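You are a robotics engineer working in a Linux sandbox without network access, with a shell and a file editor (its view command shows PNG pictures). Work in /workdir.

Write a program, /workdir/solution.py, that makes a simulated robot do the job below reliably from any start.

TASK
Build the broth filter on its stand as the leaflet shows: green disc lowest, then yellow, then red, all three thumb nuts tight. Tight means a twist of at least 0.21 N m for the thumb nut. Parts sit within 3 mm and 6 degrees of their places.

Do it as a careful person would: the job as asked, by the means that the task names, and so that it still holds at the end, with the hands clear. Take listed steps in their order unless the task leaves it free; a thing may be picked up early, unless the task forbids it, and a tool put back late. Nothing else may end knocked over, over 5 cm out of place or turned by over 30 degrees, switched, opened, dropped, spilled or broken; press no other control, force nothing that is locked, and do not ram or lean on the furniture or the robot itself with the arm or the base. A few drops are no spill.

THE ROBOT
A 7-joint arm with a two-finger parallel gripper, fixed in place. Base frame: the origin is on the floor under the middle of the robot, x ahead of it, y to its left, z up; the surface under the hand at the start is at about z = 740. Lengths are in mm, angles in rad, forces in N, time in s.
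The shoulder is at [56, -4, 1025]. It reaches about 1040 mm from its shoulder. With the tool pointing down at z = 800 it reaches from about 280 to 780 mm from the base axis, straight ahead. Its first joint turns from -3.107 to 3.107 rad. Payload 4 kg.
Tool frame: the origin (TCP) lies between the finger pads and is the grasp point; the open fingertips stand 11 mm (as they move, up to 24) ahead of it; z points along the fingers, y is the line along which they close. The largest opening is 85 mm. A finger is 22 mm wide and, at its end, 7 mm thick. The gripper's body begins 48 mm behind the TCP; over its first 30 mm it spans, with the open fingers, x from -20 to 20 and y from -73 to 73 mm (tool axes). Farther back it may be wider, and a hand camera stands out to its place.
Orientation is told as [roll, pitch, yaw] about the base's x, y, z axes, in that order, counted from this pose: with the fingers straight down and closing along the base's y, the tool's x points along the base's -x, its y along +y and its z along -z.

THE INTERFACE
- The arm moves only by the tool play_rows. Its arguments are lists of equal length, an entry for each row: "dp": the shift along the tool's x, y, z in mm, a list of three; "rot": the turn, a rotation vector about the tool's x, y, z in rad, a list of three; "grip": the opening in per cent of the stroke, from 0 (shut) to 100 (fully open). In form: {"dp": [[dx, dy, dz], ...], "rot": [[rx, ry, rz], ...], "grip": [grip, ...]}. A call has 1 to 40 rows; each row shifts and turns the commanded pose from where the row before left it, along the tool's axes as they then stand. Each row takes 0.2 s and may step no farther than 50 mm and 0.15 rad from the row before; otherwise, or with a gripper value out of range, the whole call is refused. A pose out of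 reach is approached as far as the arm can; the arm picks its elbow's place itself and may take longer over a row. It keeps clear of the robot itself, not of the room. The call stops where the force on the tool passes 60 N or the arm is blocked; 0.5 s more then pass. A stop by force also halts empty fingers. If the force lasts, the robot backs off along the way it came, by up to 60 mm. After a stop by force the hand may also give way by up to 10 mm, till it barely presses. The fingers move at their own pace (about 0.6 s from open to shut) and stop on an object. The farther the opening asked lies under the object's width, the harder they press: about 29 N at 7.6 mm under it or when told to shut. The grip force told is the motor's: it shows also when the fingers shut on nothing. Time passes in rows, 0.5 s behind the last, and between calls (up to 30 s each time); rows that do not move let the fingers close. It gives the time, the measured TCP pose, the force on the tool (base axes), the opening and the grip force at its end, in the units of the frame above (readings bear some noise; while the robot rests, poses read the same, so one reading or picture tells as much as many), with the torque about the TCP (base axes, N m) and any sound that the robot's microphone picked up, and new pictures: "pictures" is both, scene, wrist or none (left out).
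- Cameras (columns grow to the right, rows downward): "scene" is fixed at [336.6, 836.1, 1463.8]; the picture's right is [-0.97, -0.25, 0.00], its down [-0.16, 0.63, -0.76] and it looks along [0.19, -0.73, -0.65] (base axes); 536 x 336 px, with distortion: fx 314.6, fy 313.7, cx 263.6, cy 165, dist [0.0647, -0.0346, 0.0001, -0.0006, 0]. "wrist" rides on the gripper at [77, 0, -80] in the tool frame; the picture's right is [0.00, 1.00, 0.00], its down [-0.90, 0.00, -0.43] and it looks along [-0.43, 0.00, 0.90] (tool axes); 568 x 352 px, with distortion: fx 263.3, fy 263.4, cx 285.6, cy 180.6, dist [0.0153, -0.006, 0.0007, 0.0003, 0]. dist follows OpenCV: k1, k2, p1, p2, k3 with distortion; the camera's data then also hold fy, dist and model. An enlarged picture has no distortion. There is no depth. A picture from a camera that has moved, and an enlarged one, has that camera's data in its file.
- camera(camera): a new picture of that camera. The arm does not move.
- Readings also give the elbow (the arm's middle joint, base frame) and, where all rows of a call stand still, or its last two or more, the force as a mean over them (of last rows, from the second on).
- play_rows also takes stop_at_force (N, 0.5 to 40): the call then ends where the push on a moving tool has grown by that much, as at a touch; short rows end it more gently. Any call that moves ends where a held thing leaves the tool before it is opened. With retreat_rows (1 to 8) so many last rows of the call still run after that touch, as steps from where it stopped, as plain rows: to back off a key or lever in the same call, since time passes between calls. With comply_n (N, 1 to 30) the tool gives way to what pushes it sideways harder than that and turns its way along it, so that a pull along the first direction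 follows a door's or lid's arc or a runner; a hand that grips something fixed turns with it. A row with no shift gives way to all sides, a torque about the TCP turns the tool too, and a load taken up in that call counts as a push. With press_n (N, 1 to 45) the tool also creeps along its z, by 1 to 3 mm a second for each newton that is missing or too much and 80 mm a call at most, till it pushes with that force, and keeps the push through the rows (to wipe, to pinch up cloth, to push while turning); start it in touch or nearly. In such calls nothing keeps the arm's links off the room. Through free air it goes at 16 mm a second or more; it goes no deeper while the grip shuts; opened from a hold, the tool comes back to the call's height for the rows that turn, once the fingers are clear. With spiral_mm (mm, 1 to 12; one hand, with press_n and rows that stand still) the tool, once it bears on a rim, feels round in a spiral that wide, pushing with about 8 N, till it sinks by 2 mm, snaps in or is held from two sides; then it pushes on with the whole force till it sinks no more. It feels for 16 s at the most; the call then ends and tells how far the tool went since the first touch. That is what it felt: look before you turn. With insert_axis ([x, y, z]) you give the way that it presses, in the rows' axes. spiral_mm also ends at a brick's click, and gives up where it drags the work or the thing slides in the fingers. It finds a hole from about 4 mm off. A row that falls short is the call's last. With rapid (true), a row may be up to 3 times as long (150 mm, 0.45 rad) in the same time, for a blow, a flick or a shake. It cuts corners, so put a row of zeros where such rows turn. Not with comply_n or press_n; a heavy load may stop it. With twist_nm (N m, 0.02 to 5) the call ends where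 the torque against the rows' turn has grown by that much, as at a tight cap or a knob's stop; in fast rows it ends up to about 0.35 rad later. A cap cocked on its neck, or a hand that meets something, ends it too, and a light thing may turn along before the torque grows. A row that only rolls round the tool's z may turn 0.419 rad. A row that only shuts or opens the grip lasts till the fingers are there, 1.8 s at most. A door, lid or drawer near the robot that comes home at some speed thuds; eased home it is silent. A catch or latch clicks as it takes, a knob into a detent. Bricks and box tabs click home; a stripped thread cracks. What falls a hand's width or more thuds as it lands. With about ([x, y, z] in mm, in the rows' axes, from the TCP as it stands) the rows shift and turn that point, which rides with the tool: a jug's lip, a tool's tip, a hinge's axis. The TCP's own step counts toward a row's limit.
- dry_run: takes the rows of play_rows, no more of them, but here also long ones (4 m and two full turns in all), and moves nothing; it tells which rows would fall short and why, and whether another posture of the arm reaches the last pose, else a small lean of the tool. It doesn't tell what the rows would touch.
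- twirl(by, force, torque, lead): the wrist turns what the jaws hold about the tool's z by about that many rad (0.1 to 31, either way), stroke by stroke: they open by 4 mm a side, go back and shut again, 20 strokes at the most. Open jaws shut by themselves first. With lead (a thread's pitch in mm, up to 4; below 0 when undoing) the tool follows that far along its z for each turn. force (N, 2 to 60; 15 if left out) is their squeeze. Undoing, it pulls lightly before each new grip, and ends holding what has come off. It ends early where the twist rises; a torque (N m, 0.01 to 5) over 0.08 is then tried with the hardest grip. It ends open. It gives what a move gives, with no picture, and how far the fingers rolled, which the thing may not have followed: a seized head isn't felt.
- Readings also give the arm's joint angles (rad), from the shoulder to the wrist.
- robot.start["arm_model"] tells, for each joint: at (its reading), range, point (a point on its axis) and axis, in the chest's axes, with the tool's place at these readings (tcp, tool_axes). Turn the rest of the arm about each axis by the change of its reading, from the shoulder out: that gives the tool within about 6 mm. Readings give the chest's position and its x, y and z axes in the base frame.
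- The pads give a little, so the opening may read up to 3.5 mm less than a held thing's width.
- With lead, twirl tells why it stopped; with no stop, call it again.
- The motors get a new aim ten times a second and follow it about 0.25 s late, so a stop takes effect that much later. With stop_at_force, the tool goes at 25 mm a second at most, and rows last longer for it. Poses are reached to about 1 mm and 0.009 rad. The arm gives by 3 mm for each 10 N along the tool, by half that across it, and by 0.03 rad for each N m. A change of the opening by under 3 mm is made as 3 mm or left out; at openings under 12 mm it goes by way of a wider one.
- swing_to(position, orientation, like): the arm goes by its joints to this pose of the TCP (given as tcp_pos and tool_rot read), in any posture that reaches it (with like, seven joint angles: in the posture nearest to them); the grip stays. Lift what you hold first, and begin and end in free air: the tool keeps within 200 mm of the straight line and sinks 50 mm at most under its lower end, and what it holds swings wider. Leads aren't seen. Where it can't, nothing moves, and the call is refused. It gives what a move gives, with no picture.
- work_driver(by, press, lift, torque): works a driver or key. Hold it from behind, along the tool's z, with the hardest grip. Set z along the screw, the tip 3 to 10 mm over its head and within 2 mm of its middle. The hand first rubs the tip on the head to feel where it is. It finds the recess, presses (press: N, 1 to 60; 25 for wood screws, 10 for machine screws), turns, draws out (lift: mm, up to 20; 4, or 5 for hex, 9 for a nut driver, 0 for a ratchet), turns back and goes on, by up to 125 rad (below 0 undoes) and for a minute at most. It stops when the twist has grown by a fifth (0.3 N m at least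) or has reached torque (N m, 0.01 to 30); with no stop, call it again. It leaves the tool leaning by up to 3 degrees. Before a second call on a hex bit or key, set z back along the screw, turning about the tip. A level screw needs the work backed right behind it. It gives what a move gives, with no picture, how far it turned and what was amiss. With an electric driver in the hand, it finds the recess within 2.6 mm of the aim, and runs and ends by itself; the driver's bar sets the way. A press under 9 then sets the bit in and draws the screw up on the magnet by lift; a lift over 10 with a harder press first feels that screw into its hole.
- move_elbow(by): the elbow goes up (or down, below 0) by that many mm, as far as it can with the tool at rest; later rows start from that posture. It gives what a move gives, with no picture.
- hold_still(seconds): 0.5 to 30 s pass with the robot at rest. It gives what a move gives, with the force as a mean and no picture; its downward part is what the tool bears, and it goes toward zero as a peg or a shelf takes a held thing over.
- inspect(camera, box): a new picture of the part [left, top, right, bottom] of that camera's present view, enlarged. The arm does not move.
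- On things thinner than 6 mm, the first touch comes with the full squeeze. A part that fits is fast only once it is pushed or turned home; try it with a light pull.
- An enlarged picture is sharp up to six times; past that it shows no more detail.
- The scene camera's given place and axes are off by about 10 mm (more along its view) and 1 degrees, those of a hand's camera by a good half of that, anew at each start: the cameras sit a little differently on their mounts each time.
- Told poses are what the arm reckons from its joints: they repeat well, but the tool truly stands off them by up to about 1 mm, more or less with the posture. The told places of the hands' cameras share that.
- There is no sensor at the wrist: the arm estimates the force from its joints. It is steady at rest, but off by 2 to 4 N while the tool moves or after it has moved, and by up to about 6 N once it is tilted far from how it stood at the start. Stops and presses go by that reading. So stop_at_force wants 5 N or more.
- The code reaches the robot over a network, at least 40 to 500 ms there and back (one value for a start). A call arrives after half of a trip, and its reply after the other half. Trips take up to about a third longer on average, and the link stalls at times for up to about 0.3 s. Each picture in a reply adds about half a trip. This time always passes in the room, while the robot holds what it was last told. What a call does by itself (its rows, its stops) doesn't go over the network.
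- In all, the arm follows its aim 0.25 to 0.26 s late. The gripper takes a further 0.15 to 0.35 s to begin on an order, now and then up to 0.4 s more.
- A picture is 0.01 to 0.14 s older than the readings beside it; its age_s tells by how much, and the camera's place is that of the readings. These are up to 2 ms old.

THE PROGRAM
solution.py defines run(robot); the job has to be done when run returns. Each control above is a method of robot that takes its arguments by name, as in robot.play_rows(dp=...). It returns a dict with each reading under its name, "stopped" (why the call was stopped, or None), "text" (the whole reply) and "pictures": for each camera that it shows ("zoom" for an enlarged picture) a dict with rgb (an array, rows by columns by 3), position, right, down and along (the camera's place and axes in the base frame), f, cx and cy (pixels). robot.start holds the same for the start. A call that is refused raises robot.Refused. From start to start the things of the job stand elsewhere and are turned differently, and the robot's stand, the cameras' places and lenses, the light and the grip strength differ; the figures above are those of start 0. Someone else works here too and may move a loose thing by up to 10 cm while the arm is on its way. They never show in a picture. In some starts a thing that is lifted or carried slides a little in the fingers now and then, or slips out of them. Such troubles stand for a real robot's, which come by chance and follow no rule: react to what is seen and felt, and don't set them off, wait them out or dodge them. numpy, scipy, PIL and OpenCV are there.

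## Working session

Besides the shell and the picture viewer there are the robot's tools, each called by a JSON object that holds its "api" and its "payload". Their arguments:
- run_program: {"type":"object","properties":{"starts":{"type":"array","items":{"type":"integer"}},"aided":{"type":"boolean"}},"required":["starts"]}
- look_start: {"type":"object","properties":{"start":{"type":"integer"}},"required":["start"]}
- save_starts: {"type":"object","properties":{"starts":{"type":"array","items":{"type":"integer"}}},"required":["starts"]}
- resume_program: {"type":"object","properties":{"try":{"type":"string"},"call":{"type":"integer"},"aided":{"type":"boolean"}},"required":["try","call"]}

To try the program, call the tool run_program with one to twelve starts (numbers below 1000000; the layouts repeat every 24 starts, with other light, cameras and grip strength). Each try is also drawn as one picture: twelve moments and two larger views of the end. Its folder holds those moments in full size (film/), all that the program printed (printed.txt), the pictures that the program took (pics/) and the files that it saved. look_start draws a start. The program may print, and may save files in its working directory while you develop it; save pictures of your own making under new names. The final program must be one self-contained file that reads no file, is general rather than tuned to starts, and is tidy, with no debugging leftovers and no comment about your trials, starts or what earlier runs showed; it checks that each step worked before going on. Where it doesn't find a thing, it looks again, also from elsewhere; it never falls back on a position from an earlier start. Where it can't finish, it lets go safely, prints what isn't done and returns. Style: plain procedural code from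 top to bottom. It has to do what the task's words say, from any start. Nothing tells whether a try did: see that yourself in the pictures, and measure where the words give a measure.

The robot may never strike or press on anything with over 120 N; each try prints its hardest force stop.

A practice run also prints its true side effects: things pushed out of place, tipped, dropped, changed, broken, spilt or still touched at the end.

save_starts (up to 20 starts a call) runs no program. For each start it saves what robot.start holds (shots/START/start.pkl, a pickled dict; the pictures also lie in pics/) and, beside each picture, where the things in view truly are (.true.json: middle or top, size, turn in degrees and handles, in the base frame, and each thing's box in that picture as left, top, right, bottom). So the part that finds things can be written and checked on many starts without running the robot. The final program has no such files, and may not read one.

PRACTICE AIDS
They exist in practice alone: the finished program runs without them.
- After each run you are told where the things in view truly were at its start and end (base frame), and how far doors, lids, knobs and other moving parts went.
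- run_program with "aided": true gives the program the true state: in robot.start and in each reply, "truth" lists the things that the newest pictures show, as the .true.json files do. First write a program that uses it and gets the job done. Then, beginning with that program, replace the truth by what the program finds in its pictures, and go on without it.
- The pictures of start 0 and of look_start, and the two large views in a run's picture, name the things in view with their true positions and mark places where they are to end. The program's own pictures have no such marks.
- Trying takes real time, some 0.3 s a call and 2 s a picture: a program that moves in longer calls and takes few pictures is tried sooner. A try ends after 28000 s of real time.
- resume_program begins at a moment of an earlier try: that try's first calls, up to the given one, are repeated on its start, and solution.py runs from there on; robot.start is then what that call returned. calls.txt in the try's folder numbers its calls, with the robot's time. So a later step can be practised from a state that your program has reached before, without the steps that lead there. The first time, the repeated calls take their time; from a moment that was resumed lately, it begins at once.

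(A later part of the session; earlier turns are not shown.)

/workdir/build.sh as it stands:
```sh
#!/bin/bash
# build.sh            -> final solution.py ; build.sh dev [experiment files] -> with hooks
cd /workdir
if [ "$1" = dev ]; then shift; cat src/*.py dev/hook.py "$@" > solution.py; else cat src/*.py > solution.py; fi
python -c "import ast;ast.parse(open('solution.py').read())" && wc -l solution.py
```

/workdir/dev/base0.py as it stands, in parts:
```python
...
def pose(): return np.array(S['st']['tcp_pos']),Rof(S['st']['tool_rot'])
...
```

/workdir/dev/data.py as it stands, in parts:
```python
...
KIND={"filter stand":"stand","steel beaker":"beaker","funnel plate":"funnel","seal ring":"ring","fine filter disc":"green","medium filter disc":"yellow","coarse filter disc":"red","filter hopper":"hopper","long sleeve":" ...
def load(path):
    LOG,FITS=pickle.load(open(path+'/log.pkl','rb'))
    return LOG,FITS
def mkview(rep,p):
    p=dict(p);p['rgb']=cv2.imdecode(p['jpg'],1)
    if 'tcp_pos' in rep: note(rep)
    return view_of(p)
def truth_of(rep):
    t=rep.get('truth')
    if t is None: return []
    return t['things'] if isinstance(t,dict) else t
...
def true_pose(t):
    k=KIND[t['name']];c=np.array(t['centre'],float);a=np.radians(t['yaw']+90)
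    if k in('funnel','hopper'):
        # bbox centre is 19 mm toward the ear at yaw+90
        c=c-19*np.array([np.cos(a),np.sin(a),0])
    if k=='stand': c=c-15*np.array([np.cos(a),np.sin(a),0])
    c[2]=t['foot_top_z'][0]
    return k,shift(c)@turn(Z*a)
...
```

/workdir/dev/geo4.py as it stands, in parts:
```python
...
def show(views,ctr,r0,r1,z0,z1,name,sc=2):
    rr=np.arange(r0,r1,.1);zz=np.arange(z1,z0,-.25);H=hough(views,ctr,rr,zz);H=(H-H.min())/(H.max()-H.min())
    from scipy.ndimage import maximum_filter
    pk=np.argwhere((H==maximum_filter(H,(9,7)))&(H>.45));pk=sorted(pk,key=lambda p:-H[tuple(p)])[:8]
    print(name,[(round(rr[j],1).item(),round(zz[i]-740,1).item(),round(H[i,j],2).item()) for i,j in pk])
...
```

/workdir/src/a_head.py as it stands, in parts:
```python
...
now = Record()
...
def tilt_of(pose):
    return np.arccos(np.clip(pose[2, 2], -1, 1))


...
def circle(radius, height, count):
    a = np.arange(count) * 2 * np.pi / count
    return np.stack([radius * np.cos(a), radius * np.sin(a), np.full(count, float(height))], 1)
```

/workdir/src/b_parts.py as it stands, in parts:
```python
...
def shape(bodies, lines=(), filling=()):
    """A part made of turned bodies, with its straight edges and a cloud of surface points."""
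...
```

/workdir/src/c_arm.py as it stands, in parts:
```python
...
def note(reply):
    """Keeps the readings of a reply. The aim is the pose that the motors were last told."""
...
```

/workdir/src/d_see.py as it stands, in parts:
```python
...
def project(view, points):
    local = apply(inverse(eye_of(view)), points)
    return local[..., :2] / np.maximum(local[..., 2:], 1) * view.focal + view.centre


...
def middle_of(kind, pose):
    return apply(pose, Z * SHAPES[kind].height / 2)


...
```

```bash
cd /workdir && cat dev/hook.py dev/e10.py dev/ov.py dev/data.py dev/ed.py; nproc; free -g; ls runs | tail -20
```

```text
# ================= DEV HOOKS
import pickle, time, traceback
LOG=[]
class Spy:
    def __init__(s,r): s.r=r; s.start=r.start; s.Refused=r.Refused; s.n=0; s.truth={}; s.t=0; s.last=None; s.rec('start',{},r.start)
    def rec(s,name,kw,rep):
        pics={}
        for c,p in (rep.get('pictures') or {}).items():
            p=dict(p);p['jpg']=cv2.imencode('.jpg',np.asarray(p.pop('rgb')),[1,97,cv2.IMWRITE_JPEG_SAMPLING_FACTOR,cv2.IMWRITE_JPEG_SAMPLING_FACTOR_444])[1];pics[c]=p
        LOG.append((s.n,name,kw,{k:v for k,v in rep.items() if k!='pictures'},pics))
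        s.t=rep.get('time_s',s.t)
        t=rep.get('truth')
        if t is not None: s.last=t['things'] if isinstance(t,dict) else t
    def __getattr__(s,name):
        def f(**kw):
            try: rep=getattr(s.r,name)(**kw)
            except s.Refused as e:
                print('   REFUSED',name,str(e)[:300]);raise
            s.n+=1;s.rec(name,kw,rep)
            if name not in('inspect','camera') and (VERBOSE or rep.get('stopped')):
                ex={k:v for k,v in kw.items() if k not in('dp','rot','grip','position','orientation','like')}
                extra=[l for l in rep['text'].split('\n') if l.split(':')[0] not in('time_s','tcp_pos','tool_rot','contact_force','wrist_torque','finger_gap','grasp_force','joint angles','elbow','chest position','chest axes','joints allow a turn about the tool\'s z of')]
                (print if rep.get('stopped') and "stop_at_force" not in kw and "twist_nm" not in kw else DETAIL.append)(f"   #{s.n} t{rep.get('time_s')} {name} n{len(kw.get('dp',[]))} {ex or ''} p{rep.get('tcp_pos')} F{rep.get('contact_force')} g{rep.get('finger_gap')} q3={rep['joint angles'][2]} "+' | '.join(extra))
            return rep
        return f
VERBOSE=True
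def truth(name,near=None):
    L=[t for t in now.robot.last or [] if name in t['name']]
    if near is not None: L=sorted(L,key=lambda t:np.linalg.norm(np.array(t['centre'])-near))[:1]
    return [(t['centre'],t['yaw'],t['tilt']) for t in L]
def overlay(view,kind,pose,name):
    im=cv2.resize(view.rgb[...,::-1],None,fx=2,fy=2,interpolation=cv2.INTER_CUBIC)
    im=(255*(im/255.)**0.7).astype('u1')
    P,_=edges_of(kind,pose,view)
    if len(P):
        for u in project(view,apply(pose,P)): cv2.circle(im,tuple(np.round(u*2+.5).astype(int).tolist()),1,(0,0,255) if kind!='red' else (0,255,0),-1)
    cv2.imwrite(name,im,[1,88])
FITS=[];DETAIL=[]
_fit=fit
def fit(views,kind,pose,freedom,frame=None,mount_freedom=None):
    out,q=_fit(views,kind,pose,freedom,frame,mount_freedom)
    n=now.robot.n
    FITS.append((n,kind,pose,out,q,now.mount.copy()))
    if FITPRINT: DETAIL.append(f"   fit#{n} {kind} q{q:.2f} e{edge_scores(views[0],kind,out,out[None],0.35)[0]:.2f} at {out[:3,3].round(1).tolist()} moved {(out[:3,3]-pose[:3,3]).round(1).tolist()} turn {np.degrees(turn_between(pose,out)).round(1).tolist()}")
    return out,q
FITPRINT=True
_run=globals().get('run')
def run(robot):
    t0=time.process_time()
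    try: (globals().get('experiment') or _run)(Spy(robot))
    except Exception as e: print(repr(e),[f'{f.name}:{f.lineno}' for f in traceback.extract_tb(e.__traceback__)])
    print('cpu',round(time.process_time()-t0),'calls',len(LOG))
    open('detail.txt','w').write('\n'.join(DETAIL))
    pickle.dump((LOG,FITS),open('log.pkl','wb'))
CKPT={}
def checkpoint(label):
    CKPT[now.robot.n]=pickle.dumps((label,{k:v for k,v in vars(now).items() if k!='robot'}))
    print(f'== {label} call {now.robot.n} t {now.robot.t}');DETAIL.append(f'== {label}')
    pickle.dump(CKPT,open('ckpt.pkl','wb'))
def restore(robot,run,n):
    import glob
    label,d=pickle.loads(pickle.load(open(glob.glob(f'/workdir/runs/{run}*/ckpt.pkl')[0],'rb'))[n])
    vars(now).update(d);now.robot=robot;robot.n=n;note(robot.start);now.opening=vars(now).get('opening',vars(now).get('grip',100)*.85);return label
def tr(name,near):
    L=[t for t in now.robot.last or [] if name in t['name']]
    L=sorted(L,key=lambda t:np.linalg.norm(np.array(t['centre'])-near))[:1]
    return [(t['centre'],t['foot_top_z'],t['tilt']) for t in L]
NAME=dict(green='fine',yellow='medium',red='coarse')
# survey + hunts only
_match=match
def match(view,kind,point,reach):
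    p,s=_match(view,kind,point,reach);MATCH.append((now.robot.n,kind,point,p,s));return p,s
MATCH=[]
_confirm=confirm
def confirm(thing,first):
    ok=_confirm(thing,first);FITS.append((now.robot.n,'conf',thing.kind,thing.pose,ok,first.told));return ok
def experiment(robot):
    global FITPRINT
    FITPRINT=False
    try:
        begin(robot);survey();print('survey t',now.robot.t,{k:missing(k) for k in NEEDED if missing(k)})
        for k in NEEDED:
            while missing(k) and hunt(k,True): pass
        print('t',now.robot.t,{k:missing(k) for k in NEEDED if missing(k)},[(t.kind,t.pose[:3,3].round().tolist(),round(np.degrees(tilt_of(t.pose)))) for t in now.things if tilt_of(t.pose)>.1])
    finally:
        checkpoint(0);pickle.dump(MATCH,open('match.pkl','wb'))
# python dev/ov.py run cols scale n:kind[:fitcall] ...   overlays the last fit of kind (made at call fitcall) on the picture of call n
exec(open('/workdir/dev/data.py').read())
LOG,FITS=load(glob.glob('/workdir/runs/'+sys.argv[1]+'*')[0]);cols=int(sys.argv[2]);sc=float(sys.argv[3])
if len(sys.argv)==4:
    print([(n,name[:4]) for n,name,kw,rep,p in LOG if p]);print([(f[0],f[1],round(f[4],2)) for f in FITS][-40:]);sys.exit()
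ims=[]
for a in sys.argv[4:]:
    a=a.split(':');n=int(a[0]);fc=int(a[2]) if len(a)>2 else n
    for m,name,kw,rep,pics in LOG:
        if 'tcp_pos' in rep: note(rep)
        if m==n: break
    v=mkview(rep,list(pics.values())[-1]);im=cv2.resize(v.rgb[...,::-1],None,fx=sc,fy=sc,interpolation=cv2.INTER_CUBIC);im=(255*(im/255.)**0.75).astype('u1')
    for kind in (a[1].split(',') if len(a)>1 and a[1] else []):
        f=[f for f in FITS if f[1]==kind and f[0]<=fc][-1];now.mount=f[5]
        P,_=edges_of(kind,f[3],v)
        for u in project(v,apply(f[3],P)): cv2.circle(im,tuple(np.round((u+.5)*sc-.5).astype(int).tolist()),1,(0,0,255) if kind!='red' else (0,255,0),-1)
    cv2.putText(im,':'.join(a),(5,16),0,.5,(0,255,255),1)
    c=np.zeros((int(352*sc)+1,int(568*sc)+1,3),'u1');c[:im.shape[0],:im.shape[1]]=im[:c.shape[0],:c.shape[1]];ims.append(c)
while len(ims)%cols: ims.append(ims[0]*0)
cv2.imwrite('/tmp/m.png',np.vstack([np.hstack(ims[i:i+cols]) for i in range(0,len(ims),cols)]))
import pickle,glob,sys,numpy as np,cv2
sys.path.insert(0,'/workdir')
src=''.join(open(f).read() for f in sorted(glob.glob('/workdir/src/*.py')))
exec(compile(src,'src','exec'))
now.doubt=0.8;now.things=[];now.held=None
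KIND={"filter stand":"stand","steel beaker":"beaker","funnel plate":"funnel","seal ring":"ring","fine filter disc":"green","medium filter disc":"yellow","coarse filter disc":"red","filter hopper":"hopper","long sleeve":"sleeve","thick washer":"washer","thumb nut":"nut"}
def load(path):
    LOG,FITS=pickle.load(open(path+'/log.pkl','rb'))
    return LOG,FITS
def mkview(rep,p):
    p=dict(p);p['rgb']=cv2.imdecode(p['jpg'],1)
    if 'tcp_pos' in rep: note(rep)
    return view_of(p)
def truth_of(rep):
    t=rep.get('truth')
    if t is None: return []
    return t['things'] if isinstance(t,dict) else t
def survey(s):
    path=[p for r in('008','009','010') for p in glob.glob(f'/workdir/runs/{r}_start{s}')][0]
    LOG,_=load(path);views=[];zooms=[];T=[];start=None
    now.mount=np.eye(4)
    for n,name,kw,rep,pics in LOG:
        if 'tcp_pos' in rep: note(rep)
        for t in truth_of(rep):
            if not any(t['name']==u['name'] and np.linalg.norm(np.array(t['centre'])-u['centre'])<5 for u in T): T.append(t)
        if name=='start': start=(rep,pics);learn_arm(rep)
        if name=='camera': views.append(mkview(rep,pics['wrist']))
        if name=='inspect': zooms.append(mkview(rep,pics['zoom']))
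    return views,zooms,T,start
def true_pose(t):
    k=KIND[t['name']];c=np.array(t['centre'],float);a=np.radians(t['yaw']+90)
    if k in('funnel','hopper'):
        # bbox centre is 19 mm toward the ear at yaw+90
        c=c-19*np.array([np.cos(a),np.sin(a),0])
    if k=='stand': c=c-15*np.array([np.cos(a),np.sin(a),0])
    c[2]=t['foot_top_z'][0]
    return k,shift(c)@turn(Z*a)
learn_arm(pickle.load(open('/workdir/shots/0/start.pkl','rb')))
def sub(f,a,b,n=1):
    f='/workdir/src/'+f if '/' not in f else f
    s=open(f).read();assert a in s,(f,a);open(f,'w').write(s.replace(a,b) if n==0 else s.replace(a,b,n))
def redef(f,name,code):
    "replace top-level function name with code"
    import re
    f='/workdir/src/'+f if '/' not in f else f
    s=open(f).read();i=s.index('def '+name+'(')
    m=re.search(r'\n\n\n(?=\S)',s[i:]);j=i+m.start() if m else len(s.rstrip('\n'))
    code=code.strip('\n')
    open(f,'w').write(s[:i]+code+s[j:] if code else s[:i].rstrip('\n')+s[j:])
2
               total        used        free      shared  buff/cache   available
Mem:               3           0           3           0           0           3
Swap:              0           0           0
013_start0
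014_start0
015_start0
016_start0
017_start0
018_start0
019_start0
020_start0
021_start0
022_start0
023_start0
024_start0
025_start0
026_start0
027_start0
028_start0
029_start0
030_start0
031_start0
032_start0
```

```bash
cd /workdir && ./build.sh dev dev/e10.py && df -h /workdir | tail -1 && du -sh runs
```

```text
1951 solution.py
/dev/vda        252G  2.2G   79G   3% /
777M	runs
```

{"api": "run_program", "payload": {"starts": [0,1,2,3,4,5,6,7,8,9,10,11], "aided": true}}

```text
start 0: the program ran to its end; ended at 170 s after 90 calls; force stops 0; side effects: none; picture: runs/033_start0/film.png
truly, at the start (base frame, mm): filter stand middle [581.0, 57.0, 874.0], turned -178.0 degrees; steel beaker middle [401.0, 19.0, 781.0], turned 17.0 degrees; funnel plate middle [416.0, -136.0, 753.0], turned -86.0 degrees; seal ring middle [370.0, 211.0, 749.0], turned 172.0 degrees; fine filter disc middle [498.0, 454.0, 753.0], turned -90.0 degrees; seal ring middle [510.0, 344.0, 749.0], turned -98.0 degrees; medium filter disc middle [486.0, 243.0, 753.0], turned -90.0 degrees; seal ring middle [394.0, 429.0, 749.0], turned -101.0 degrees; coarse filter disc middle [644.0, 214.0, 753.0], turned -175.0 degrees; seal ring middle [666.0, 464.0, 749.0], turned -105.0 degrees; filter hopper middle [611.0, -128.0, 769.0], turned -87.0 degrees; long sleeve middle [401.0, -345.0, 794.0], turned -96.0 degrees; thick washer middle [516.0, -463.0, 744.0], turned 78.0 degrees; long sleeve middle [455.0, -351.0, 794.0], turned -96.0 degrees; thick washer middle [392.0, -419.0, 744.0], turned -171.0 degrees; long sleeve middle [510.0, -357.0, 794.0], turned -96.0 degrees
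truly, at the end (base frame, mm): filter stand middle [581.0, 57.0, 874.0], turned -178.0 degrees; steel beaker middle [401.0, 19.0, 781.0], turned 17.0 degrees; funnel plate middle [416.0, -136.0, 753.0], turned -86.0 degrees; seal ring middle [370.0, 211.0, 749.0], turned 172.0 degrees; fine filter disc middle [498.0, 454.0, 753.0], turned -90.0 degrees; seal ring middle [510.0, 344.0, 749.0], turned -98.0 degrees; medium filter disc middle [486.0, 243.0, 753.0], turned -90.0 degrees; seal ring middle [394.0, 429.0, 749.0], turned -101.0 degrees; coarse filter disc middle [644.0, 214.0, 753.0], turned -175.0 degrees; seal ring middle [666.0, 464.0, 749.0], turned -105.0 degrees; filter hopper middle [611.0, -128.0, 769.0], turned -87.0 degrees; long sleeve middle [401.0, -345.0, 794.0], turned -96.0 degrees; thick washer middle [516.0, -463.0, 744.0], turned 78.0 degrees; long sleeve middle [455.0, -351.0, 794.0], turned -96.0 degrees; thick washer middle [392.0, -419.0, 744.0], turned -171.0 degrees; long sleeve middle [510.0, -357.0, 794.0], turned -96.0 degrees
survey t 101.8 {'nut': 1}
t 169.7 {} []
== 0 call 90 t 169.7
cpu 41 calls 91

start 1: the program did not end by itself; ended at 43 s after 20 calls; force stops 0; side effects: none; picture: runs/033_start1/film.png
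truly, at the start (base frame, mm): filter stand middle [389.0, 371.0, 874.0], turned -42.0 degrees; steel beaker middle [338.0, 533.0, 781.0], turned -44.0 degrees; funnel plate middle [431.0, 84.0, 753.0], turned -147.0 degrees; seal ring middle [236.0, 477.0, 749.0], turned 165.0 degrees; fine filter disc middle [120.0, 572.0, 753.0], turned 69.0 degrees; seal ring middle [253.0, 293.0, 749.0], turned 122.0 degrees; medium filter disc middle [88.0, 426.0, 753.0], turned 124.0 degrees; seal ring middle [-13.0, 511.0, 749.0], turned -47.0 degrees; coarse filter disc middle [394.0, 731.0, 753.0], turned -160.0 degrees; seal ring middle [479.0, 533.0, 749.0], turned 51.0 degrees; filter hopper middle [581.0, 248.0, 769.0], turned -48.0 degrees; long sleeve middle [613.0, -36.0, 794.0], turned -44.0 degrees; thick washer middle [768.0, 78.0, 744.0], turned 153.0 degrees; long sleeve middle [652.0, 4.0, 794.0], turned -44.0 degrees; thick washer middle [543.0, 388.0, 744.0], turned 177.0 degrees; long sleeve middle [690.0, 44.0, 794.0], turned -44.0 degrees
truly, at the end (base frame, mm): filter stand middle [389.0, 371.0, 874.0], turned -42.0 degrees; steel beaker middle [338.0, 533.0, 781.0], turned -44.0 degrees; funnel plate middle [431.0, 84.0, 753.0], turned -147.0 degrees; seal ring middle [236.0, 477.0, 749.0], turned 165.0 degrees; fine filter disc middle [120.0, 572.0, 753.0], turned 69.0 degrees; seal ring middle [253.0, 293.0, 749.0], turned 122.0 degrees; medium filter disc middle [88.0, 426.0, 753.0], turned 124.0 degrees; seal ring middle [-13.0, 511.0, 749.0], turned -47.0 degrees; coarse filter disc middle [394.0, 731.0, 753.0], turned -160.0 degrees; seal ring middle [479.0, 533.0, 749.0], turned 51.0 degrees; filter hopper middle [581.0, 248.0, 769.0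], turned -48.0 degrees; long sleeve middle [613.0, -36.0, 794.0], turned -44.0 degrees; thick washer middle [768.0, 78.0, 744.0], turned 153.0 degrees; long sleeve middle [652.0, 4.0, 794.0], turned -44.0 degrees; thick washer middle [543.0, 388.0, 744.0], turned 177.0 degrees; long sleeve middle [690.0, 44.0, 794.0], turned -44.0 degrees

start 2: the program ran to its end; ended at 130 s after 49 calls; force stops 0; side effects: none; picture: runs/033_start2/film.png
truly, at the start (base frame, mm): filter stand middle [409.0, 392.0, 874.0], turned -45.0 degrees; steel beaker middle [363.0, 614.0, 781.0], turned 92.0 degrees; funnel plate middle [468.0, 192.0, 753.0], turned -45.0 degrees; seal ring middle [318.0, 262.0, 749.0], turned 86.0 degrees; fine filter disc middle [102.0, 673.0, 753.0], turned -45.0 degrees; seal ring middle [308.0, 748.0, 749.0], turned 166.0 degrees; medium filter disc middle [130.0, 538.0, 753.0], turned -92.0 degrees; seal ring middle [11.0, 594.0, 749.0], turned -30.0 degrees; coarse filter disc middle [203.0, 414.0, 753.0], turned -163.0 degrees; seal ring middle [305.0, 507.0, 749.0], turned 140.0 degrees; filter hopper middle [600.0, 321.0, 769.0], turned -44.0 degrees; long sleeve middle [631.0, 61.0, 794.0], turned -44.0 degrees; thick washer middle [849.0, 155.0, 744.0], turned 96.0 degrees; long sleeve middle [669.0, 100.0, 794.0], turned -44.0 degrees; thick washer middle [710.0, 18.0, 744.0], turned 132.0 degrees; long sleeve middle [708.0, 140.0, 794.0], turned -44.0 degrees
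truly, at the end (base frame, mm): filter stand middle [409.0, 392.0, 874.0], turned -45.0 degrees; steel beaker middle [363.0, 614.0, 781.0], turned 92.0 degrees; funnel plate middle [468.0, 192.0, 753.0], turned -45.0 degrees; seal ring middle [318.0, 262.0, 749.0], turned 86.0 degrees; fine filter disc middle [102.0, 673.0, 753.0], turned -45.0 degrees; seal ring middle [308.0, 748.0, 749.0], turned 166.0 degrees; medium filter disc middle [130.0, 538.0, 753.0], turned -92.0 degrees; seal ring middle [11.0, 594.0, 749.0], turned -30.0 degrees; coarse filter disc middle [203.0, 414.0, 753.0], turned -163.0 degrees; seal ring middle [305.0, 507.0, 749.0], turned 140.0 degrees; filter hopper middle [600.0, 321.0, 769.0], turned -44.0 degrees; long sleeve middle [631.0, 61.0, 794.0], turned -44.0 degrees; thick washer middle [849.0, 155.0, 744.0], turned 96.0 degrees; long sleeve middle [669.0, 100.0, 794.0], turned -44.0 degrees; thick washer middle [710.0, 18.0, 744.0], turned 132.0 degrees; long sleeve middle [708.0, 140.0, 794.0], turned -44.0 degrees
survey t 114.2 {'washer': 1}
t 129.7 {} []
== 0 call 49 t 129.7
cpu 37 calls 50

start 3: the program ran to its end; ended at 122 s after 51 calls; force stops 0; side effects: none; picture: runs/033_start3/film.png
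truly, at the start (base frame, mm): filter stand middle [423.0, 314.0, 874.0], turned -46.0 degrees; steel beaker middle [393.0, 521.0, 781.0], turned 103.0 degrees; funnel plate middle [478.0, 96.0, 753.0], turned -42.0 degrees; seal ring middle [303.0, 214.0, 749.0], turned -45.0 degrees; fine filter disc middle [137.0, 567.0, 753.0], turned -45.0 degrees; seal ring middle [226.0, 502.0, 749.0], turned 74.0 degrees; medium filter disc middle [217.0, 291.0, 753.0], turned 43.0 degrees; seal ring middle [74.0, 468.0, 749.0], turned 40.0 degrees; coarse filter disc middle [289.0, 392.0, 753.0], turned -38.0 degrees; seal ring middle [330.0, 639.0, 749.0], turned 169.0 degrees; filter hopper middle [602.0, 207.0, 769.0], turned -42.0 degrees; long sleeve middle [669.0, -56.0, 794.0], turned -45.0 degrees; thick washer middle [543.0, -38.0, 744.0], turned 28.0 degrees; long sleeve middle [708.0, -17.0, 794.0], turned -45.0 degrees; thick washer middle [733.0, 165.0, 744.0], turned 38.0 degrees; long sleeve middle [747.0, 22.0, 794.0], turned -45.0 degrees
truly, at the end (base frame, mm): filter stand middle [423.0, 314.0, 874.0], turned -46.0 degrees; steel beaker middle [393.0, 521.0, 781.0], turned 103.0 degrees; funnel plate middle [478.0, 96.0, 753.0], turned -42.0 degrees; seal ring middle [303.0, 214.0, 749.0], turned -45.0 degrees; fine filter disc middle [137.0, 567.0, 753.0], turned -45.0 degrees; seal ring middle [226.0, 502.0, 749.0], turned 74.0 degrees; medium filter disc middle [217.0, 291.0, 753.0], turned 43.0 degrees; seal ring middle [74.0, 468.0, 749.0], turned 40.0 degrees; coarse filter disc middle [289.0, 392.0, 753.0], turned -38.0 degrees; seal ring middle [330.0, 639.0, 749.0], turned 169.0 degrees; filter hopper middle [602.0, 207.0, 769.0], turned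 -42.0 degrees; long sleeve middle [669.0, -56.0, 794.0], turned -45.0 degrees; thick washer middle [543.0, -38.0, 744.0], turned 28.0 degrees; long sleeve middle [708.0, -17.0, 794.0], turned -45.0 degrees; long sleeve middle [747.0, 22.0, 794.0], turned -45.0 degrees; thick washer middle [580.0, -63.0, 744.0], turned -111.0 degrees
survey t 106.8 {'nut': 1}
t 121.9 {} [('nut', [636.0, -89.0, 741.0], 16)]
== 0 call 51 t 121.9
cpu 33 calls 52

start 4: the program ran to its end; ended at 15 s after 6 calls; force stops 0; side effects: none; picture: runs/033_start4/film.png
truly, at the start (base frame, mm): filter stand middle [387.0, 256.0, 874.0], turned -142.0 degrees; steel beaker middle [421.0, 442.0, 781.0], turned 57.0 degrees; funnel plate middle [504.0, 87.0, 753.0], turned -45.0 degrees; seal ring middle [196.0, 310.0, 749.0], turned 123.0 degrees; fine filter disc middle [160.0, 583.0, 753.0], turned -135.0 degrees; seal ring middle [228.0, 510.0, 749.0], turned -53.0 degrees; medium filter disc middle [113.0, 401.0, 753.0], turned -56.0 degrees; seal ring middle [35.0, 482.0, 749.0], turned -37.0 degrees; coarse filter disc middle [293.0, 412.0, 753.0], turned -52.0 degrees; seal ring middle [371.0, 658.0, 749.0], turned 172.0 degrees; filter hopper middle [615.0, 214.0, 769.0], turned -49.0 degrees; long sleeve middle [671.0, -39.0, 794.0], turned -46.0 degrees; thick washer middle [347.0, 105.0, 744.0], turned 99.0 degrees; long sleeve middle [710.0, 0.0, 794.0], turned -46.0 degrees; thick washer middle [551.0, -48.0, 744.0], turned -176.0 degrees; long sleeve middle [749.0, 38.0, 794.0], turned -46.0 degrees
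truly, at the end (base frame, mm): filter stand middle [387.0, 256.0, 874.0], turned -142.0 degrees; steel beaker middle [421.0, 442.0, 781.0], turned 57.0 degrees; funnel plate middle [504.0, 87.0, 753.0], turned -45.0 degrees; seal ring middle [196.0, 310.0, 749.0], turned 123.0 degrees; fine filter disc middle [160.0, 583.0, 753.0], turned -135.0 degrees; seal ring middle [228.0, 510.0, 749.0], turned -53.0 degrees; medium filter disc middle [113.0, 401.0, 753.0], turned -56.0 degrees; seal ring middle [35.0, 482.0, 749.0], turned -37.0 degrees; coarse filter disc middle [293.0, 412.0, 753.0], turned -52.0 degrees; seal ring middle [371.0, 658.0, 749.0], turned 172.0 degrees; filter hopper middle [615.0, 214.0, 769.0], turned -49.0 degrees; long sleeve middle [671.0, -39.0, 794.0], turned -46.0 degrees; thick washer middle [347.0, 105.0, 744.0], turned 99.0 degrees; long sleeve middle [710.0, 0.0, 794.0], turned -46.0 degrees; thick washer middle [551.0, -48.0, 744.0], turned -176.0 degrees; long sleeve middle [749.0, 38.0, 794.0], turned -46.0 degrees
== 0 call 6 t 14.4
Trouble('the parts were not found') ['run:1915', 'experiment:1946', 'survey:1250']
cpu 2 calls 7

start 5: the program ran to its end; ended at 124 s after 69 calls; force stops 0; side effects: none; picture: runs/033_start5/film.png
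truly, at the start (base frame, mm): filter stand middle [297.0, 470.0, 874.0], turned 131.0 degrees; steel beaker middle [355.0, 656.0, 781.0], turned 29.0 degrees; funnel plate middle [370.0, 150.0, 753.0], turned -176.0 degrees; seal ring middle [165.0, 381.0, 749.0], turned -43.0 degrees; fine filter disc middle [88.0, 637.0, 753.0], turned -44.0 degrees; seal ring middle [159.0, 564.0, 749.0], turned -50.0 degrees; medium filter disc middle [84.0, 460.0, 753.0], turned -159.0 degrees; seal ring middle [5.0, 577.0, 749.0], turned -137.0 degrees; coarse filter disc middle [258.0, 290.0, 753.0], turned 164.0 degrees; seal ring middle [191.0, 748.0, 749.0], turned 143.0 degrees; filter hopper middle [555.0, 293.0, 769.0], turned -49.0 degrees; long sleeve middle [581.0, 22.0, 794.0], turned -49.0 degrees; thick washer middle [667.0, 171.0, 744.0], turned -147.0 degrees; long sleeve middle [623.0, 59.0, 794.0], turned -49.0 degrees; thick washer middle [825.0, 162.0, 744.0], turned -97.0 degrees; long sleeve middle [664.0, 95.0, 794.0], turned -49.0 degrees
truly, at the end (base frame, mm): filter stand middle [297.0, 470.0, 874.0], turned 131.0 degrees; steel beaker middle [355.0, 656.0, 781.0], turned 29.0 degrees; funnel plate middle [370.0, 150.0, 753.0], turned -176.0 degrees; seal ring middle [165.0, 381.0, 749.0], turned -43.0 degrees; fine filter disc middle [88.0, 637.0, 753.0], turned -44.0 degrees; seal ring middle [159.0, 564.0, 749.0], turned -50.0 degrees; medium filter disc middle [84.0, 460.0, 753.0], turned -159.0 degrees; seal ring middle [5.0, 577.0, 749.0], turned -137.0 degrees; coarse filter disc middle [258.0, 290.0, 753.0], turned 164.0 degrees; seal ring middle [191.0, 748.0, 749.0], turned 143.0 degrees; filter hopper middle [555.0, 293.0, 769.0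], turned -49.0 degrees; long sleeve middle [581.0, 22.0, 794.0], turned -49.0 degrees; thick washer middle [667.0, 171.0, 744.0], turned -147.0 degrees; long sleeve middle [623.0, 59.0, 794.0], turned -49.0 degrees; thick washer middle [825.0, 162.0, 744.0], turned -97.0 degrees; long sleeve middle [664.0, 95.0, 794.0], turned -49.0 degrees
survey t 92.6 {'funnel': 1, 'nut': 2}
t 123.8 {} [('washer', [371.0, 94.0, 743.0], 21)]
== 0 call 69 t 123.8
cpu 43 calls 70

start 6: the program did not end by itself; ended at 53 s after 23 calls; force stops 0; side effects: none; picture: runs/033_start6/film.png
truly, at the start (base frame, mm): filter stand middle [324.0, 415.0, 874.0], turned -45.0 degrees; steel beaker middle [43.0, 430.0, 781.0], turned -48.0 degrees; funnel plate middle [397.0, 195.0, 753.0], turned -43.0 degrees; seal ring middle [191.0, 281.0, 749.0], turned 112.0 degrees; fine filter disc middle [70.0, 691.0, 753.0], turned -39.0 degrees; seal ring middle [235.0, 607.0, 749.0], turned -66.0 degrees; medium filter disc middle [372.0, 575.0, 753.0], turned -164.0 degrees; seal ring middle [-71.0, 594.0, 749.0], turned -42.0 degrees; coarse filter disc middle [160.0, 496.0, 753.0], turned 52.0 degrees; seal ring middle [308.0, 709.0, 749.0], turned 48.0 degrees; filter hopper middle [525.0, 331.0, 769.0], turned -46.0 degrees; long sleeve middle [538.0, 52.0, 794.0], turned -46.0 degrees; thick washer middle [741.0, 173.0, 744.0], turned -27.0 degrees; long sleeve middle [578.0, 90.0, 794.0], turned -46.0 degrees; thick washer middle [668.0, 110.0, 744.0], turned 128.0 degrees; long sleeve middle [618.0, 128.0, 794.0], turned -46.0 degrees
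truly, at the end (base frame, mm): filter stand middle [324.0, 415.0, 874.0], turned -45.0 degrees; steel beaker middle [43.0, 430.0, 781.0], turned -48.0 degrees; funnel plate middle [397.0, 195.0, 753.0], turned -43.0 degrees; seal ring middle [191.0, 281.0, 749.0], turned 112.0 degrees; fine filter disc middle [70.0, 691.0, 753.0], turned -39.0 degrees; seal ring middle [235.0, 607.0, 749.0], turned -66.0 degrees; medium filter disc middle [372.0, 575.0, 753.0], turned -164.0 degrees; seal ring middle [-71.0, 594.0, 749.0], turned -42.0 degrees; coarse filter disc middle [160.0, 496.0, 753.0], turned 52.0 degrees; seal ring middle [308.0, 709.0, 749.0], turned 48.0 degrees; filter hopper middle [525.0, 331.0, 769.0], turned -46.0 degrees; long sleeve middle [538.0, 52.0, 794.0], turned -46.0 degrees; thick washer middle [741.0, 173.0, 744.0], turned -27.0 degrees; long sleeve middle [578.0, 90.0, 794.0], turned -46.0 degrees; thick washer middle [668.0, 110.0, 744.0], turned 128.0 degrees; long sleeve middle [618.0, 128.0, 794.0], turned -46.0 degrees

start 7: the program ran to its end; ended at 187 s after 97 calls; force stops 0; side effects: none; picture: runs/033_start7/film.png
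truly, at the start (base frame, mm): filter stand middle [504.0, 369.0, 874.0], turned -118.0 degrees; steel beaker middle [479.0, 577.0, 781.0], turned 135.0 degrees; funnel plate middle [545.0, 114.0, 753.0], turned 45.0 degrees; seal ring middle [181.0, 381.0, 749.0], turned 49.0 degrees; fine filter disc middle [196.0, 611.0, 753.0], turned -45.0 degrees; seal ring middle [239.0, 515.0, 749.0], turned -50.0 degrees; medium filter disc middle [316.0, 430.0, 753.0], turned 154.0 degrees; seal ring middle [71.0, 506.0, 749.0], turned -48.0 degrees; coarse filter disc middle [392.0, 246.0, 753.0], turned 145.0 degrees; seal ring middle [319.0, 631.0, 749.0], turned 51.0 degrees; filter hopper middle [665.0, 243.0, 769.0], turned -46.0 degrees; long sleeve middle [692.0, -18.0, 794.0], turned -49.0 degrees; thick washer middle [697.0, 81.0, 756.0], turned -39.0 degrees; long sleeve middle [733.0, 18.0, 794.0], turned -49.0 degrees; thick washer middle [566.0, -21.0, 744.0], turned 167.0 degrees; long sleeve middle [775.0, 54.0, 794.0], turned -49.0 degrees
truly, at the end (base frame, mm): filter stand middle [504.0, 369.0, 874.0], turned -118.0 degrees; steel beaker middle [479.0, 577.0, 781.0], turned 135.0 degrees; funnel plate middle [545.0, 114.0, 753.0], turned 45.0 degrees; seal ring middle [181.0, 381.0, 749.0], turned 49.0 degrees; fine filter disc middle [196.0, 611.0, 753.0], turned -45.0 degrees; seal ring middle [239.0, 515.0, 749.0], turned -50.0 degrees; medium filter disc middle [316.0, 430.0, 753.0], turned 154.0 degrees; seal ring middle [71.0, 506.0, 749.0], turned -48.0 degrees; coarse filter disc middle [392.0, 246.0, 753.0], turned 145.0 degrees; seal ring middle [319.0, 631.0, 749.0], turned 51.0 degrees; filter hopper middle [665.0, 243.0, 769.0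], turned -46.0 degrees; long sleeve middle [692.0, -18.0, 794.0], turned -49.0 degrees; thick washer middle [697.0, 81.0, 756.0], turned -39.0 degrees; long sleeve middle [733.0, 18.0, 794.0], turned -49.0 degrees; thick washer middle [566.0, -21.0, 744.0], turned 167.0 degrees; long sleeve middle [775.0, 54.0, 794.0], turned -49.0 degrees
survey t 103.4 {'nut': 1}
   REFUSED swing_to it found no way there; nothing moved
t 186.3 {} []
== 0 call 96 t 186.3
cpu 43 calls 97

start 8: the program ran to its end; ended at 117 s after 55 calls; force stops 0; side effects: none; picture: runs/033_start8/film.png
truly, at the start (base frame, mm): filter stand middle [415.0, 357.0, 874.0], turned -54.0 degrees; steel beaker middle [228.0, 430.0, 781.0], turned -113.0 degrees; funnel plate middle [468.0, 122.0, 753.0], turned -45.0 degrees; seal ring middle [323.0, 203.0, 749.0], turned 176.0 degrees; fine filter disc middle [125.0, 617.0, 753.0], turned -48.0 degrees; seal ring middle [184.0, 528.0, 749.0], turned -45.0 degrees; medium filter disc middle [93.0, 457.0, 753.0], turned 142.0 degrees; seal ring middle [25.0, 541.0, 749.0], turned -37.0 degrees; coarse filter disc middle [496.0, 578.0, 753.0], turned 91.0 degrees; seal ring middle [439.0, 696.0, 749.0], turned -74.0 degrees; filter hopper middle [594.0, 253.0, 769.0], turned -41.0 degrees; long sleeve middle [635.0, -11.0, 794.0], turned -49.0 degrees; thick washer middle [740.0, 191.0, 744.0], turned 116.0 degrees; long sleeve middle [676.0, 24.0, 794.0], turned -49.0 degrees; thick washer middle [627.0, -92.0, 744.0], turned -27.0 degrees; long sleeve middle [718.0, 60.0, 794.0], turned -49.0 degrees
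truly, at the end (base frame, mm): filter stand middle [415.0, 357.0, 874.0], turned -54.0 degrees; steel beaker middle [228.0, 430.0, 781.0], turned -113.0 degrees; funnel plate middle [468.0, 122.0, 753.0], turned -45.0 degrees; seal ring middle [323.0, 203.0, 749.0], turned 176.0 degrees; fine filter disc middle [125.0, 617.0, 753.0], turned -48.0 degrees; seal ring middle [184.0, 528.0, 749.0], turned -45.0 degrees; medium filter disc middle [93.0, 457.0, 753.0], turned 142.0 degrees; seal ring middle [25.0, 541.0, 749.0], turned -37.0 degrees; coarse filter disc middle [496.0, 578.0, 753.0], turned 91.0 degrees; seal ring middle [439.0, 696.0, 749.0], turned -74.0 degrees; filter hopper middle [594.0, 253.0, 769.0], turned -41.0 degrees; long sleeve middle [635.0, -11.0, 794.0], turned -49.0 degrees; thick washer middle [740.0, 191.0, 744.0], turned 116.0 degrees; long sleeve middle [676.0, 24.0, 794.0], turned -49.0 degrees; thick washer middle [627.0, -92.0, 744.0], turned -27.0 degrees; long sleeve middle [718.0, 60.0, 794.0], turned -49.0 degrees
survey t 103.0 {'nut': 1}
t 116.4 {} []
== 0 call 55 t 116.4
cpu 38 calls 56

start 9: the program ran to its end; ended at 116 s after 55 calls; force stops 0; side effects: none; picture: runs/033_start9/film.png
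truly, at the start (base frame, mm): filter stand middle [400.0, 274.0, 874.0], turned 135.0 degrees; steel beaker middle [454.0, 544.0, 781.0], turned 96.0 degrees; funnel plate middle [515.0, 90.0, 753.0], turned -46.0 degrees; seal ring middle [205.0, 308.0, 749.0], turned -39.0 degrees; fine filter disc middle [154.0, 572.0, 753.0], turned -50.0 degrees; seal ring middle [288.0, 444.0, 749.0], turned -74.0 degrees; medium filter disc middle [142.0, 404.0, 753.0], turned 71.0 degrees; seal ring middle [43.0, 502.0, 749.0], turned -51.0 degrees; coarse filter disc middle [495.0, 402.0, 753.0], turned 80.0 degrees; seal ring middle [344.0, 699.0, 749.0], turned 101.0 degrees; filter hopper middle [619.0, 220.0, 769.0], turned -40.0 degrees; long sleeve middle [675.0, -35.0, 794.0], turned -44.0 degrees; thick washer middle [843.0, 46.0, 744.0], turned -139.0 degrees; long sleeve middle [713.0, 4.0, 794.0], turned -44.0 degrees; thick washer middle [578.0, -50.0, 744.0], turned -169.0 degrees; long sleeve middle [751.0, 44.0, 794.0], turned -44.0 degrees
truly, at the end (base frame, mm): filter stand middle [400.0, 274.0, 874.0], turned 135.0 degrees; steel beaker middle [454.0, 544.0, 781.0], turned 96.0 degrees; funnel plate middle [515.0, 90.0, 753.0], turned -46.0 degrees; seal ring middle [205.0, 308.0, 749.0], turned -39.0 degrees; fine filter disc middle [154.0, 572.0, 753.0], turned -50.0 degrees; seal ring middle [288.0, 444.0, 749.0], turned -74.0 degrees; medium filter disc middle [142.0, 404.0, 753.0], turned 71.0 degrees; seal ring middle [43.0, 502.0, 749.0], turned -51.0 degrees; coarse filter disc middle [495.0, 402.0, 753.0], turned 80.0 degrees; seal ring middle [344.0, 699.0, 749.0], turned 101.0 degrees; filter hopper middle [619.0, 220.0, 769.0],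 turned -40.0 degrees; long sleeve middle [675.0, -35.0, 794.0], turned -44.0 degrees; thick washer middle [843.0, 46.0, 744.0], turned -139.0 degrees; long sleeve middle [713.0, 4.0, 794.0], turned -44.0 degrees; thick washer middle [578.0, -50.0, 744.0], turned -169.0 degrees; long sleeve middle [751.0, 44.0, 794.0], turned -44.0 degrees
survey t 104.7 {'nut': 1}
t 115.2 {} []
== 0 call 55 t 115.2
cpu 34 calls 56

start 10: the program ran to its end; ended at 207 s after 127 calls; force stops 0; side effects: none; picture: runs/033_start10/film.png
truly, at the start (base frame, mm): filter stand middle [443.0, 341.0, 874.0], turned -46.0 degrees; steel beaker middle [329.0, 534.0, 781.0], turned 160.0 degrees; funnel plate middle [486.0, 91.0, 753.0], turned -41.0 degrees; seal ring middle [261.0, 263.0, 749.0], turned -90.0 degrees; fine filter disc middle [142.0, 558.0, 753.0], turned -42.0 degrees; seal ring middle [216.0, 488.0, 749.0], turned -45.0 degrees; medium filter disc middle [125.0, 405.0, 753.0], turned -65.0 degrees; seal ring middle [34.0, 473.0, 749.0], turned -46.0 degrees; coarse filter disc middle [295.0, 419.0, 753.0], turned -127.0 degrees; seal ring middle [293.0, 657.0, 749.0], turned 45.0 degrees; filter hopper middle [601.0, 213.0, 769.0], turned -50.0 degrees; long sleeve middle [683.0, -17.0, 794.0], turned -46.0 degrees; thick washer middle [516.0, -36.0, 744.0], turned -48.0 degrees; long sleeve middle [723.0, 21.0, 794.0], turned -46.0 degrees; thick washer middle [644.0, -86.0, 744.0], turned 165.0 degrees; long sleeve middle [762.0, 59.0, 794.0], turned -46.0 degrees
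truly, at the end (base frame, mm): filter stand middle [443.0, 341.0, 874.0], turned -46.0 degrees; steel beaker middle [329.0, 534.0, 781.0], turned 160.0 degrees; funnel plate middle [486.0, 91.0, 753.0], turned -41.0 degrees; seal ring middle [261.0, 263.0, 749.0], turned -90.0 degrees; fine filter disc middle [142.0, 558.0, 753.0], turned -42.0 degrees; seal ring middle [216.0, 488.0, 749.0], turned -45.0 degrees; medium filter disc middle [125.0, 405.0, 753.0], turned -65.0 degrees; seal ring middle [34.0, 473.0, 749.0], turned -46.0 degrees; coarse filter disc middle [295.0, 419.0, 753.0], turned -127.0 degrees; seal ring middle [293.0, 657.0, 749.0], turned 45.0 degrees; filter hopper middle [601.0, 213.0, 769.0], turned -50.0 degrees; long sleeve middle [683.0, -17.0, 794.0], turned -46.0 degrees; thick washer middle [516.0, -36.0, 744.0], turned -48.0 degrees; long sleeve middle [723.0, 21.0, 794.0], turned -46.0 degrees; thick washer middle [644.0, -86.0, 744.0], turned 165.0 degrees; long sleeve middle [762.0, 59.0, 794.0], turned -46.0 degrees
survey t 99.5 {'nut': 1}
t 206.4 {} [('nut', [334.0, 382.0, 752.0], 82)]
== 0 call 127 t 206.4
cpu 52 calls 128

start 11: the program ran to its end; ended at 207 s after 84 calls; force stops 0; side effects: none; picture: runs/033_start11/film.png
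truly, at the start (base frame, mm): filter stand middle [489.0, 293.0, 874.0], turned -39.0 degrees; steel beaker middle [564.0, 465.0, 781.0], turned -64.0 degrees; funnel plate middle [510.0, 21.0, 753.0], turned -48.0 degrees; seal ring middle [381.0, 143.0, 749.0], turned -31.0 degrees; fine filter disc middle [254.0, 609.0, 753.0], turned -49.0 degrees; seal ring middle [328.0, 405.0, 749.0], turned -41.0 degrees; medium filter disc middle [181.0, 349.0, 753.0], turned -47.0 degrees; seal ring middle [109.0, 454.0, 749.0], turned -39.0 degrees; coarse filter disc middle [255.0, 268.0, 753.0], turned -145.0 degrees; seal ring middle [427.0, 580.0, 749.0], turned -180.0 degrees; filter hopper middle [669.0, 195.0, 769.0], turned -43.0 degrees; long sleeve middle [690.0, -118.0, 794.0], turned -50.0 degrees; thick washer middle [621.0, 82.0, 744.0], turned -51.0 degrees; long sleeve middle [732.0, -83.0, 794.0], turned -50.0 degrees; thick washer middle [636.0, -107.0, 751.0], turned -33.0 degrees; long sleeve middle [774.0, -47.0, 794.0], turned -50.0 degrees
truly, at the end (base frame, mm): filter stand middle [489.0, 293.0, 874.0], turned -39.0 degrees; steel beaker middle [564.0, 465.0, 781.0], turned -64.0 degrees; funnel plate middle [510.0, 21.0, 753.0], turned -48.0 degrees; seal ring middle [381.0, 143.0, 749.0], turned -31.0 degrees; fine filter disc middle [254.0, 609.0, 753.0], turned -49.0 degrees; seal ring middle [328.0, 405.0, 749.0], turned -41.0 degrees; medium filter disc middle [181.0, 349.0, 753.0], turned -47.0 degrees; seal ring middle [109.0, 454.0, 749.0], turned -39.0 degrees; coarse filter disc middle [255.0, 268.0, 753.0], turned -145.0 degrees; seal ring middle [427.0, 580.0, 749.0], turned -180.0 degrees; filter hopper middle [669.0,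 195.0, 769.0], turned -43.0 degrees; long sleeve middle [690.0, -118.0, 794.0], turned -50.0 degrees; thick washer middle [621.0, 82.0, 744.0], turned -51.0 degrees; long sleeve middle [732.0, -83.0, 794.0], turned -50.0 degrees; thick washer middle [636.0, -107.0, 751.0], turned -33.0 degrees; long sleeve middle [774.0, -47.0, 794.0], turned -50.0 degrees
survey t 117.0 {'funnel': 1, 'washer': 1, 'nut': 2}
t 206.2 {} [('washer', [553.0, 62.0, 744.0], 20), ('funnel', [497.0, 9.0, 766.0], 180), ('nut', [756.0, 32.0, 746.0], 43)]
== 0 call 84 t 206.2
cpu 42 calls 85
```

```bash
cd /workdir && ls runs/033_start1 runs/033_start6; cat runs/033_start1/printed.txt | tail; tail -3 runs/033_start1/calls.txt | cut -c1-200; dmesg 2>/dev/null | tail -8; free -m
```

```text
runs/033_start1:
calls.txt
film
film.png
pics
printed.txt
solution.py

runs/033_start6:
calls.txt
film
film.png
pics
printed.txt
solution.py
18 37.8 s camera
19 42.2 s play_rows
20 42.4 s camera
               total        used        free      shared  buff/cache   available
Mem:            3984         343        3488          13         373        3641
Swap:              0           0           0
```

```bash
cd /workdir && cat > dev/rep.py <<'EOF'
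# python dev/rep.py RUN : found things vs truth
exec(open('/workdir/dev/data.py').read())
import os
for path in sorted(glob.glob(f'/workdir/runs/{sys.argv[1]}_start*'),key=lambda p:int(p.split('start')[1])):
    if not os.path.exists(path+'/log.pkl'): continue
    LOG,FITS=load(path);T=[]
    for n,name,kw,rep,pics in LOG:
        for t in truth_of(rep):
            if t['name'] in KIND and not any(t['name']==u['name'] and np.linalg.norm(np.array(t['centre'])-u['centre'])<5 for u in T): T.append(t)
    ck=pickle.load(open(path+'/ckpt.pkl','rb'));_,d=pickle.loads(ck[min(ck)])
    out=[];used=set()
    for t in T:
        k,p=true_pose(t);c=np.array(t['centre']) if k in('washer','nut') else middle_of(k,p)
        L=[(np.linalg.norm(middle_of(k,x.pose)-c),i) for i,x in enumerate(d['things']) if x.kind==k]
        e,i=min(L) if L else (99,-1)
        if e<12: used.add(i)
        if e>=12: out.append(f'MISS {k}{np.round(c).tolist()} t{t["tilt"]}')
        elif e>2.5 or t['tilt']>3 or tilt_of(d['things'][i].pose)>.05: out.append(f'{k} e{e:.1f} t{t["tilt"]}/{np.degrees(tilt_of(d["things"][i].pose)):.0f}')
    out+=[f'EXTRA {x.kind}{x.pose[:3,3].round().tolist()}' for i,x in enumerate(d['things']) if i not in used and x.kind!='block']
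    print(path.split('start')[1],len(T),'; '.join(out))
EOF
python dev/rep.py 033
```

```text
0 19 beaker e2.8 t0/0; ring e2.7 t0/0; washer e3.1 t0/0; washer e2.9 t0/0; EXTRA nut[630.0, -296.0, 740.0]
2 16 EXTRA nut[520.0, 88.0, 740.0]; EXTRA washer[819.0, 122.0, 740.0]; EXTRA nut[610.0, -27.0, 740.0]; EXTRA nut[748.0, 233.0, 740.0]
3 16 EXTRA washer[580.0, -64.0, 740.0]; EXTRA nut[636.0, -89.0, 741.0]; EXTRA nut[698.0, 93.0, 752.0]; EXTRA nut[725.0, -108.0, 740.0]
4 16 MISS stand[378.0, 268.0, 874.0] t0; MISS beaker[421.0, 442.0, 781.0] t0; MISS funnel[491.0, 74.0, 753.0] t0; MISS ring[196.0, 310.0, 749.0] t0; MISS green[160.0, 583.0, 753.0] t0; MISS ring[228.0, 510.0, 749.0] t0; MISS yellow[113.0, 401.0, 753.0] t0; MISS ring[35.0, 482.0, 749.0] t0; MISS red[293.0, 412.0, 753.0] t0; MISS ring[371.0, 658.0, 749.0] t0; MISS hopper[601.0, 202.0, 769.0] t0; MISS sleeve[671.0, -39.0, 794.0] t0; MISS washer[347.0, 105.0, 744.0] t0; MISS sleeve[710.0, 0.0, 794.0] t0; MISS washer[551.0, -48.0, 744.0] t0; MISS sleeve[749.0, 38.0, 794.0] t0
5 16 MISS sleeve[581.0, 22.0, 794.0] t0; MISS sleeve[623.0, 59.0, 794.0] t0; MISS washer[825.0, 162.0, 744.0] t0; MISS sleeve[664.0, 95.0, 794.0] t0; EXTRA sleeve[759.0, 288.0, 740.0]; EXTRA sleeve[610.0, 206.0, 740.0]; EXTRA sleeve[813.0, 397.0, 740.0]; EXTRA washer[500.0, 204.0, 740.0]; EXTRA washer[371.0, 94.0, 743.0]; EXTRA nut[553.0, -52.0, 740.0]; EXTRA nut[749.0, 157.0, 740.0]; EXTRA nut[680.0, 57.0, 740.0]
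7 16 beaker e6.0 t0/0; ring e2.9 t0/0; ring e2.9 t0/0; hopper e3.0 t0/0; sleeve e3.2 t0/0; MISS sleeve[775.0, 54.0, 794.0] t0; EXTRA sleeve[774.0, 524.0, 740.0]; EXTRA washer[784.0, -34.0, 740.0]; EXTRA nut[706.0, -119.0, 740.0]; EXTRA nut[755.0, -89.0, 740.0]; EXTRA nut[862.0, 7.0, 740.0]
8 16 beaker e2.8 t0/0; EXTRA washer[565.0, -47.0, 740.0]; EXTRA nut[595.0, 89.0, 752.0]; EXTRA nut[788.0, 93.0, 740.0]; EXTRA nut[694.0, 158.0, 740.0]
9 18 beaker e3.0 t0/0; EXTRA nut[693.0, -137.0, 740.0]; EXTRA nut[754.0, -78.0, 740.0]
10 17 ring e3.4 t0/0; ring e2.7 t0/0; washer e2.9 t0/0; EXTRA nut[770.0, -23.0, 740.0]; EXTRA nut[800.0, 121.0, 740.0]; EXTRA nut[334.0, 382.0, 752.0]
11 16 funnel e1.6 t0/180; ring e2.5 t0/0; red e2.5 t0/0; MISS washer[636.0, -107.0, 751.0] t61; EXTRA washer[553.0, 62.0, 744.0]; EXTRA nut[562.0, -94.0, 740.0]; EXTRA washer[667.0, -198.0, 740.0]; EXTRA nut[798.0, 142.0, 740.0]; EXTRA nut[756.0, 32.0, 746.0]
```

```bash
cd /workdir && cat > dev/show.py <<'EOF'
# python dev/show.py RUN cols scale [n ...] : photos with all finally known things drawn
exec(open('/workdir/dev/data.py').read())
path=glob.glob('/workdir/runs/'+sys.argv[1])[0]
LOG,FITS=load(path);cols=int(sys.argv[2]);sc=float(sys.argv[3]);want=[int(a) for a in sys.argv[4:]]
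ck=pickle.load(open(path+'/ckpt.pkl','rb'));_,d=pickle.loads(ck[min(ck)])
ims=[]
for m,name,kw,rep,pics in LOG:
    if 'tcp_pos' in rep: note(rep)
    if not pics or (m not in want if want else name!='camera'): continue
    v=mkview(rep,list(pics.values())[-1]);im=cv2.resize(v.rgb[...,::-1],None,fx=sc,fy=sc,interpolation=cv2.INTER_CUBIC);im=(255*(im/255.)**0.75).astype('u1')
    now.mount=d['mount']
    for t in d['things']:
        if t.kind in('block','peg'): continue
        u=project(v,middle_of(t.kind,t.pose))*sc
        if abs(u).max()<3000: cv2.putText(im,t.kind[:2],(int(u[0])+6,int(u[1])),0,.4,(0,0,255),1);cv2.circle(im,(int(u[0]),int(u[1])),1,(0,0,255),-1)
    cv2.putText(im,str(m),(5,16),0,.5,(0,255,255),1)
    c=np.zeros((int(352*sc)+1,int(568*sc)+1,3),'u1');c[:im.shape[0],:im.shape[1]]=im[:c.shape[0],:c.shape[1]];ims.append(c)
while len(ims)%cols: ims.append(ims[0]*0)
cv2.imwrite('/tmp/m.png',np.vstack([np.hstack(ims[i:i+cols]) for i in range(0,len(ims),cols)]))
EOF
python dev/show.py 033_start5 3 1; cp /tmp/m.png /tmp/m5.png; python dev/show.py 033_start4 3 1
```

```text
(no output)
```

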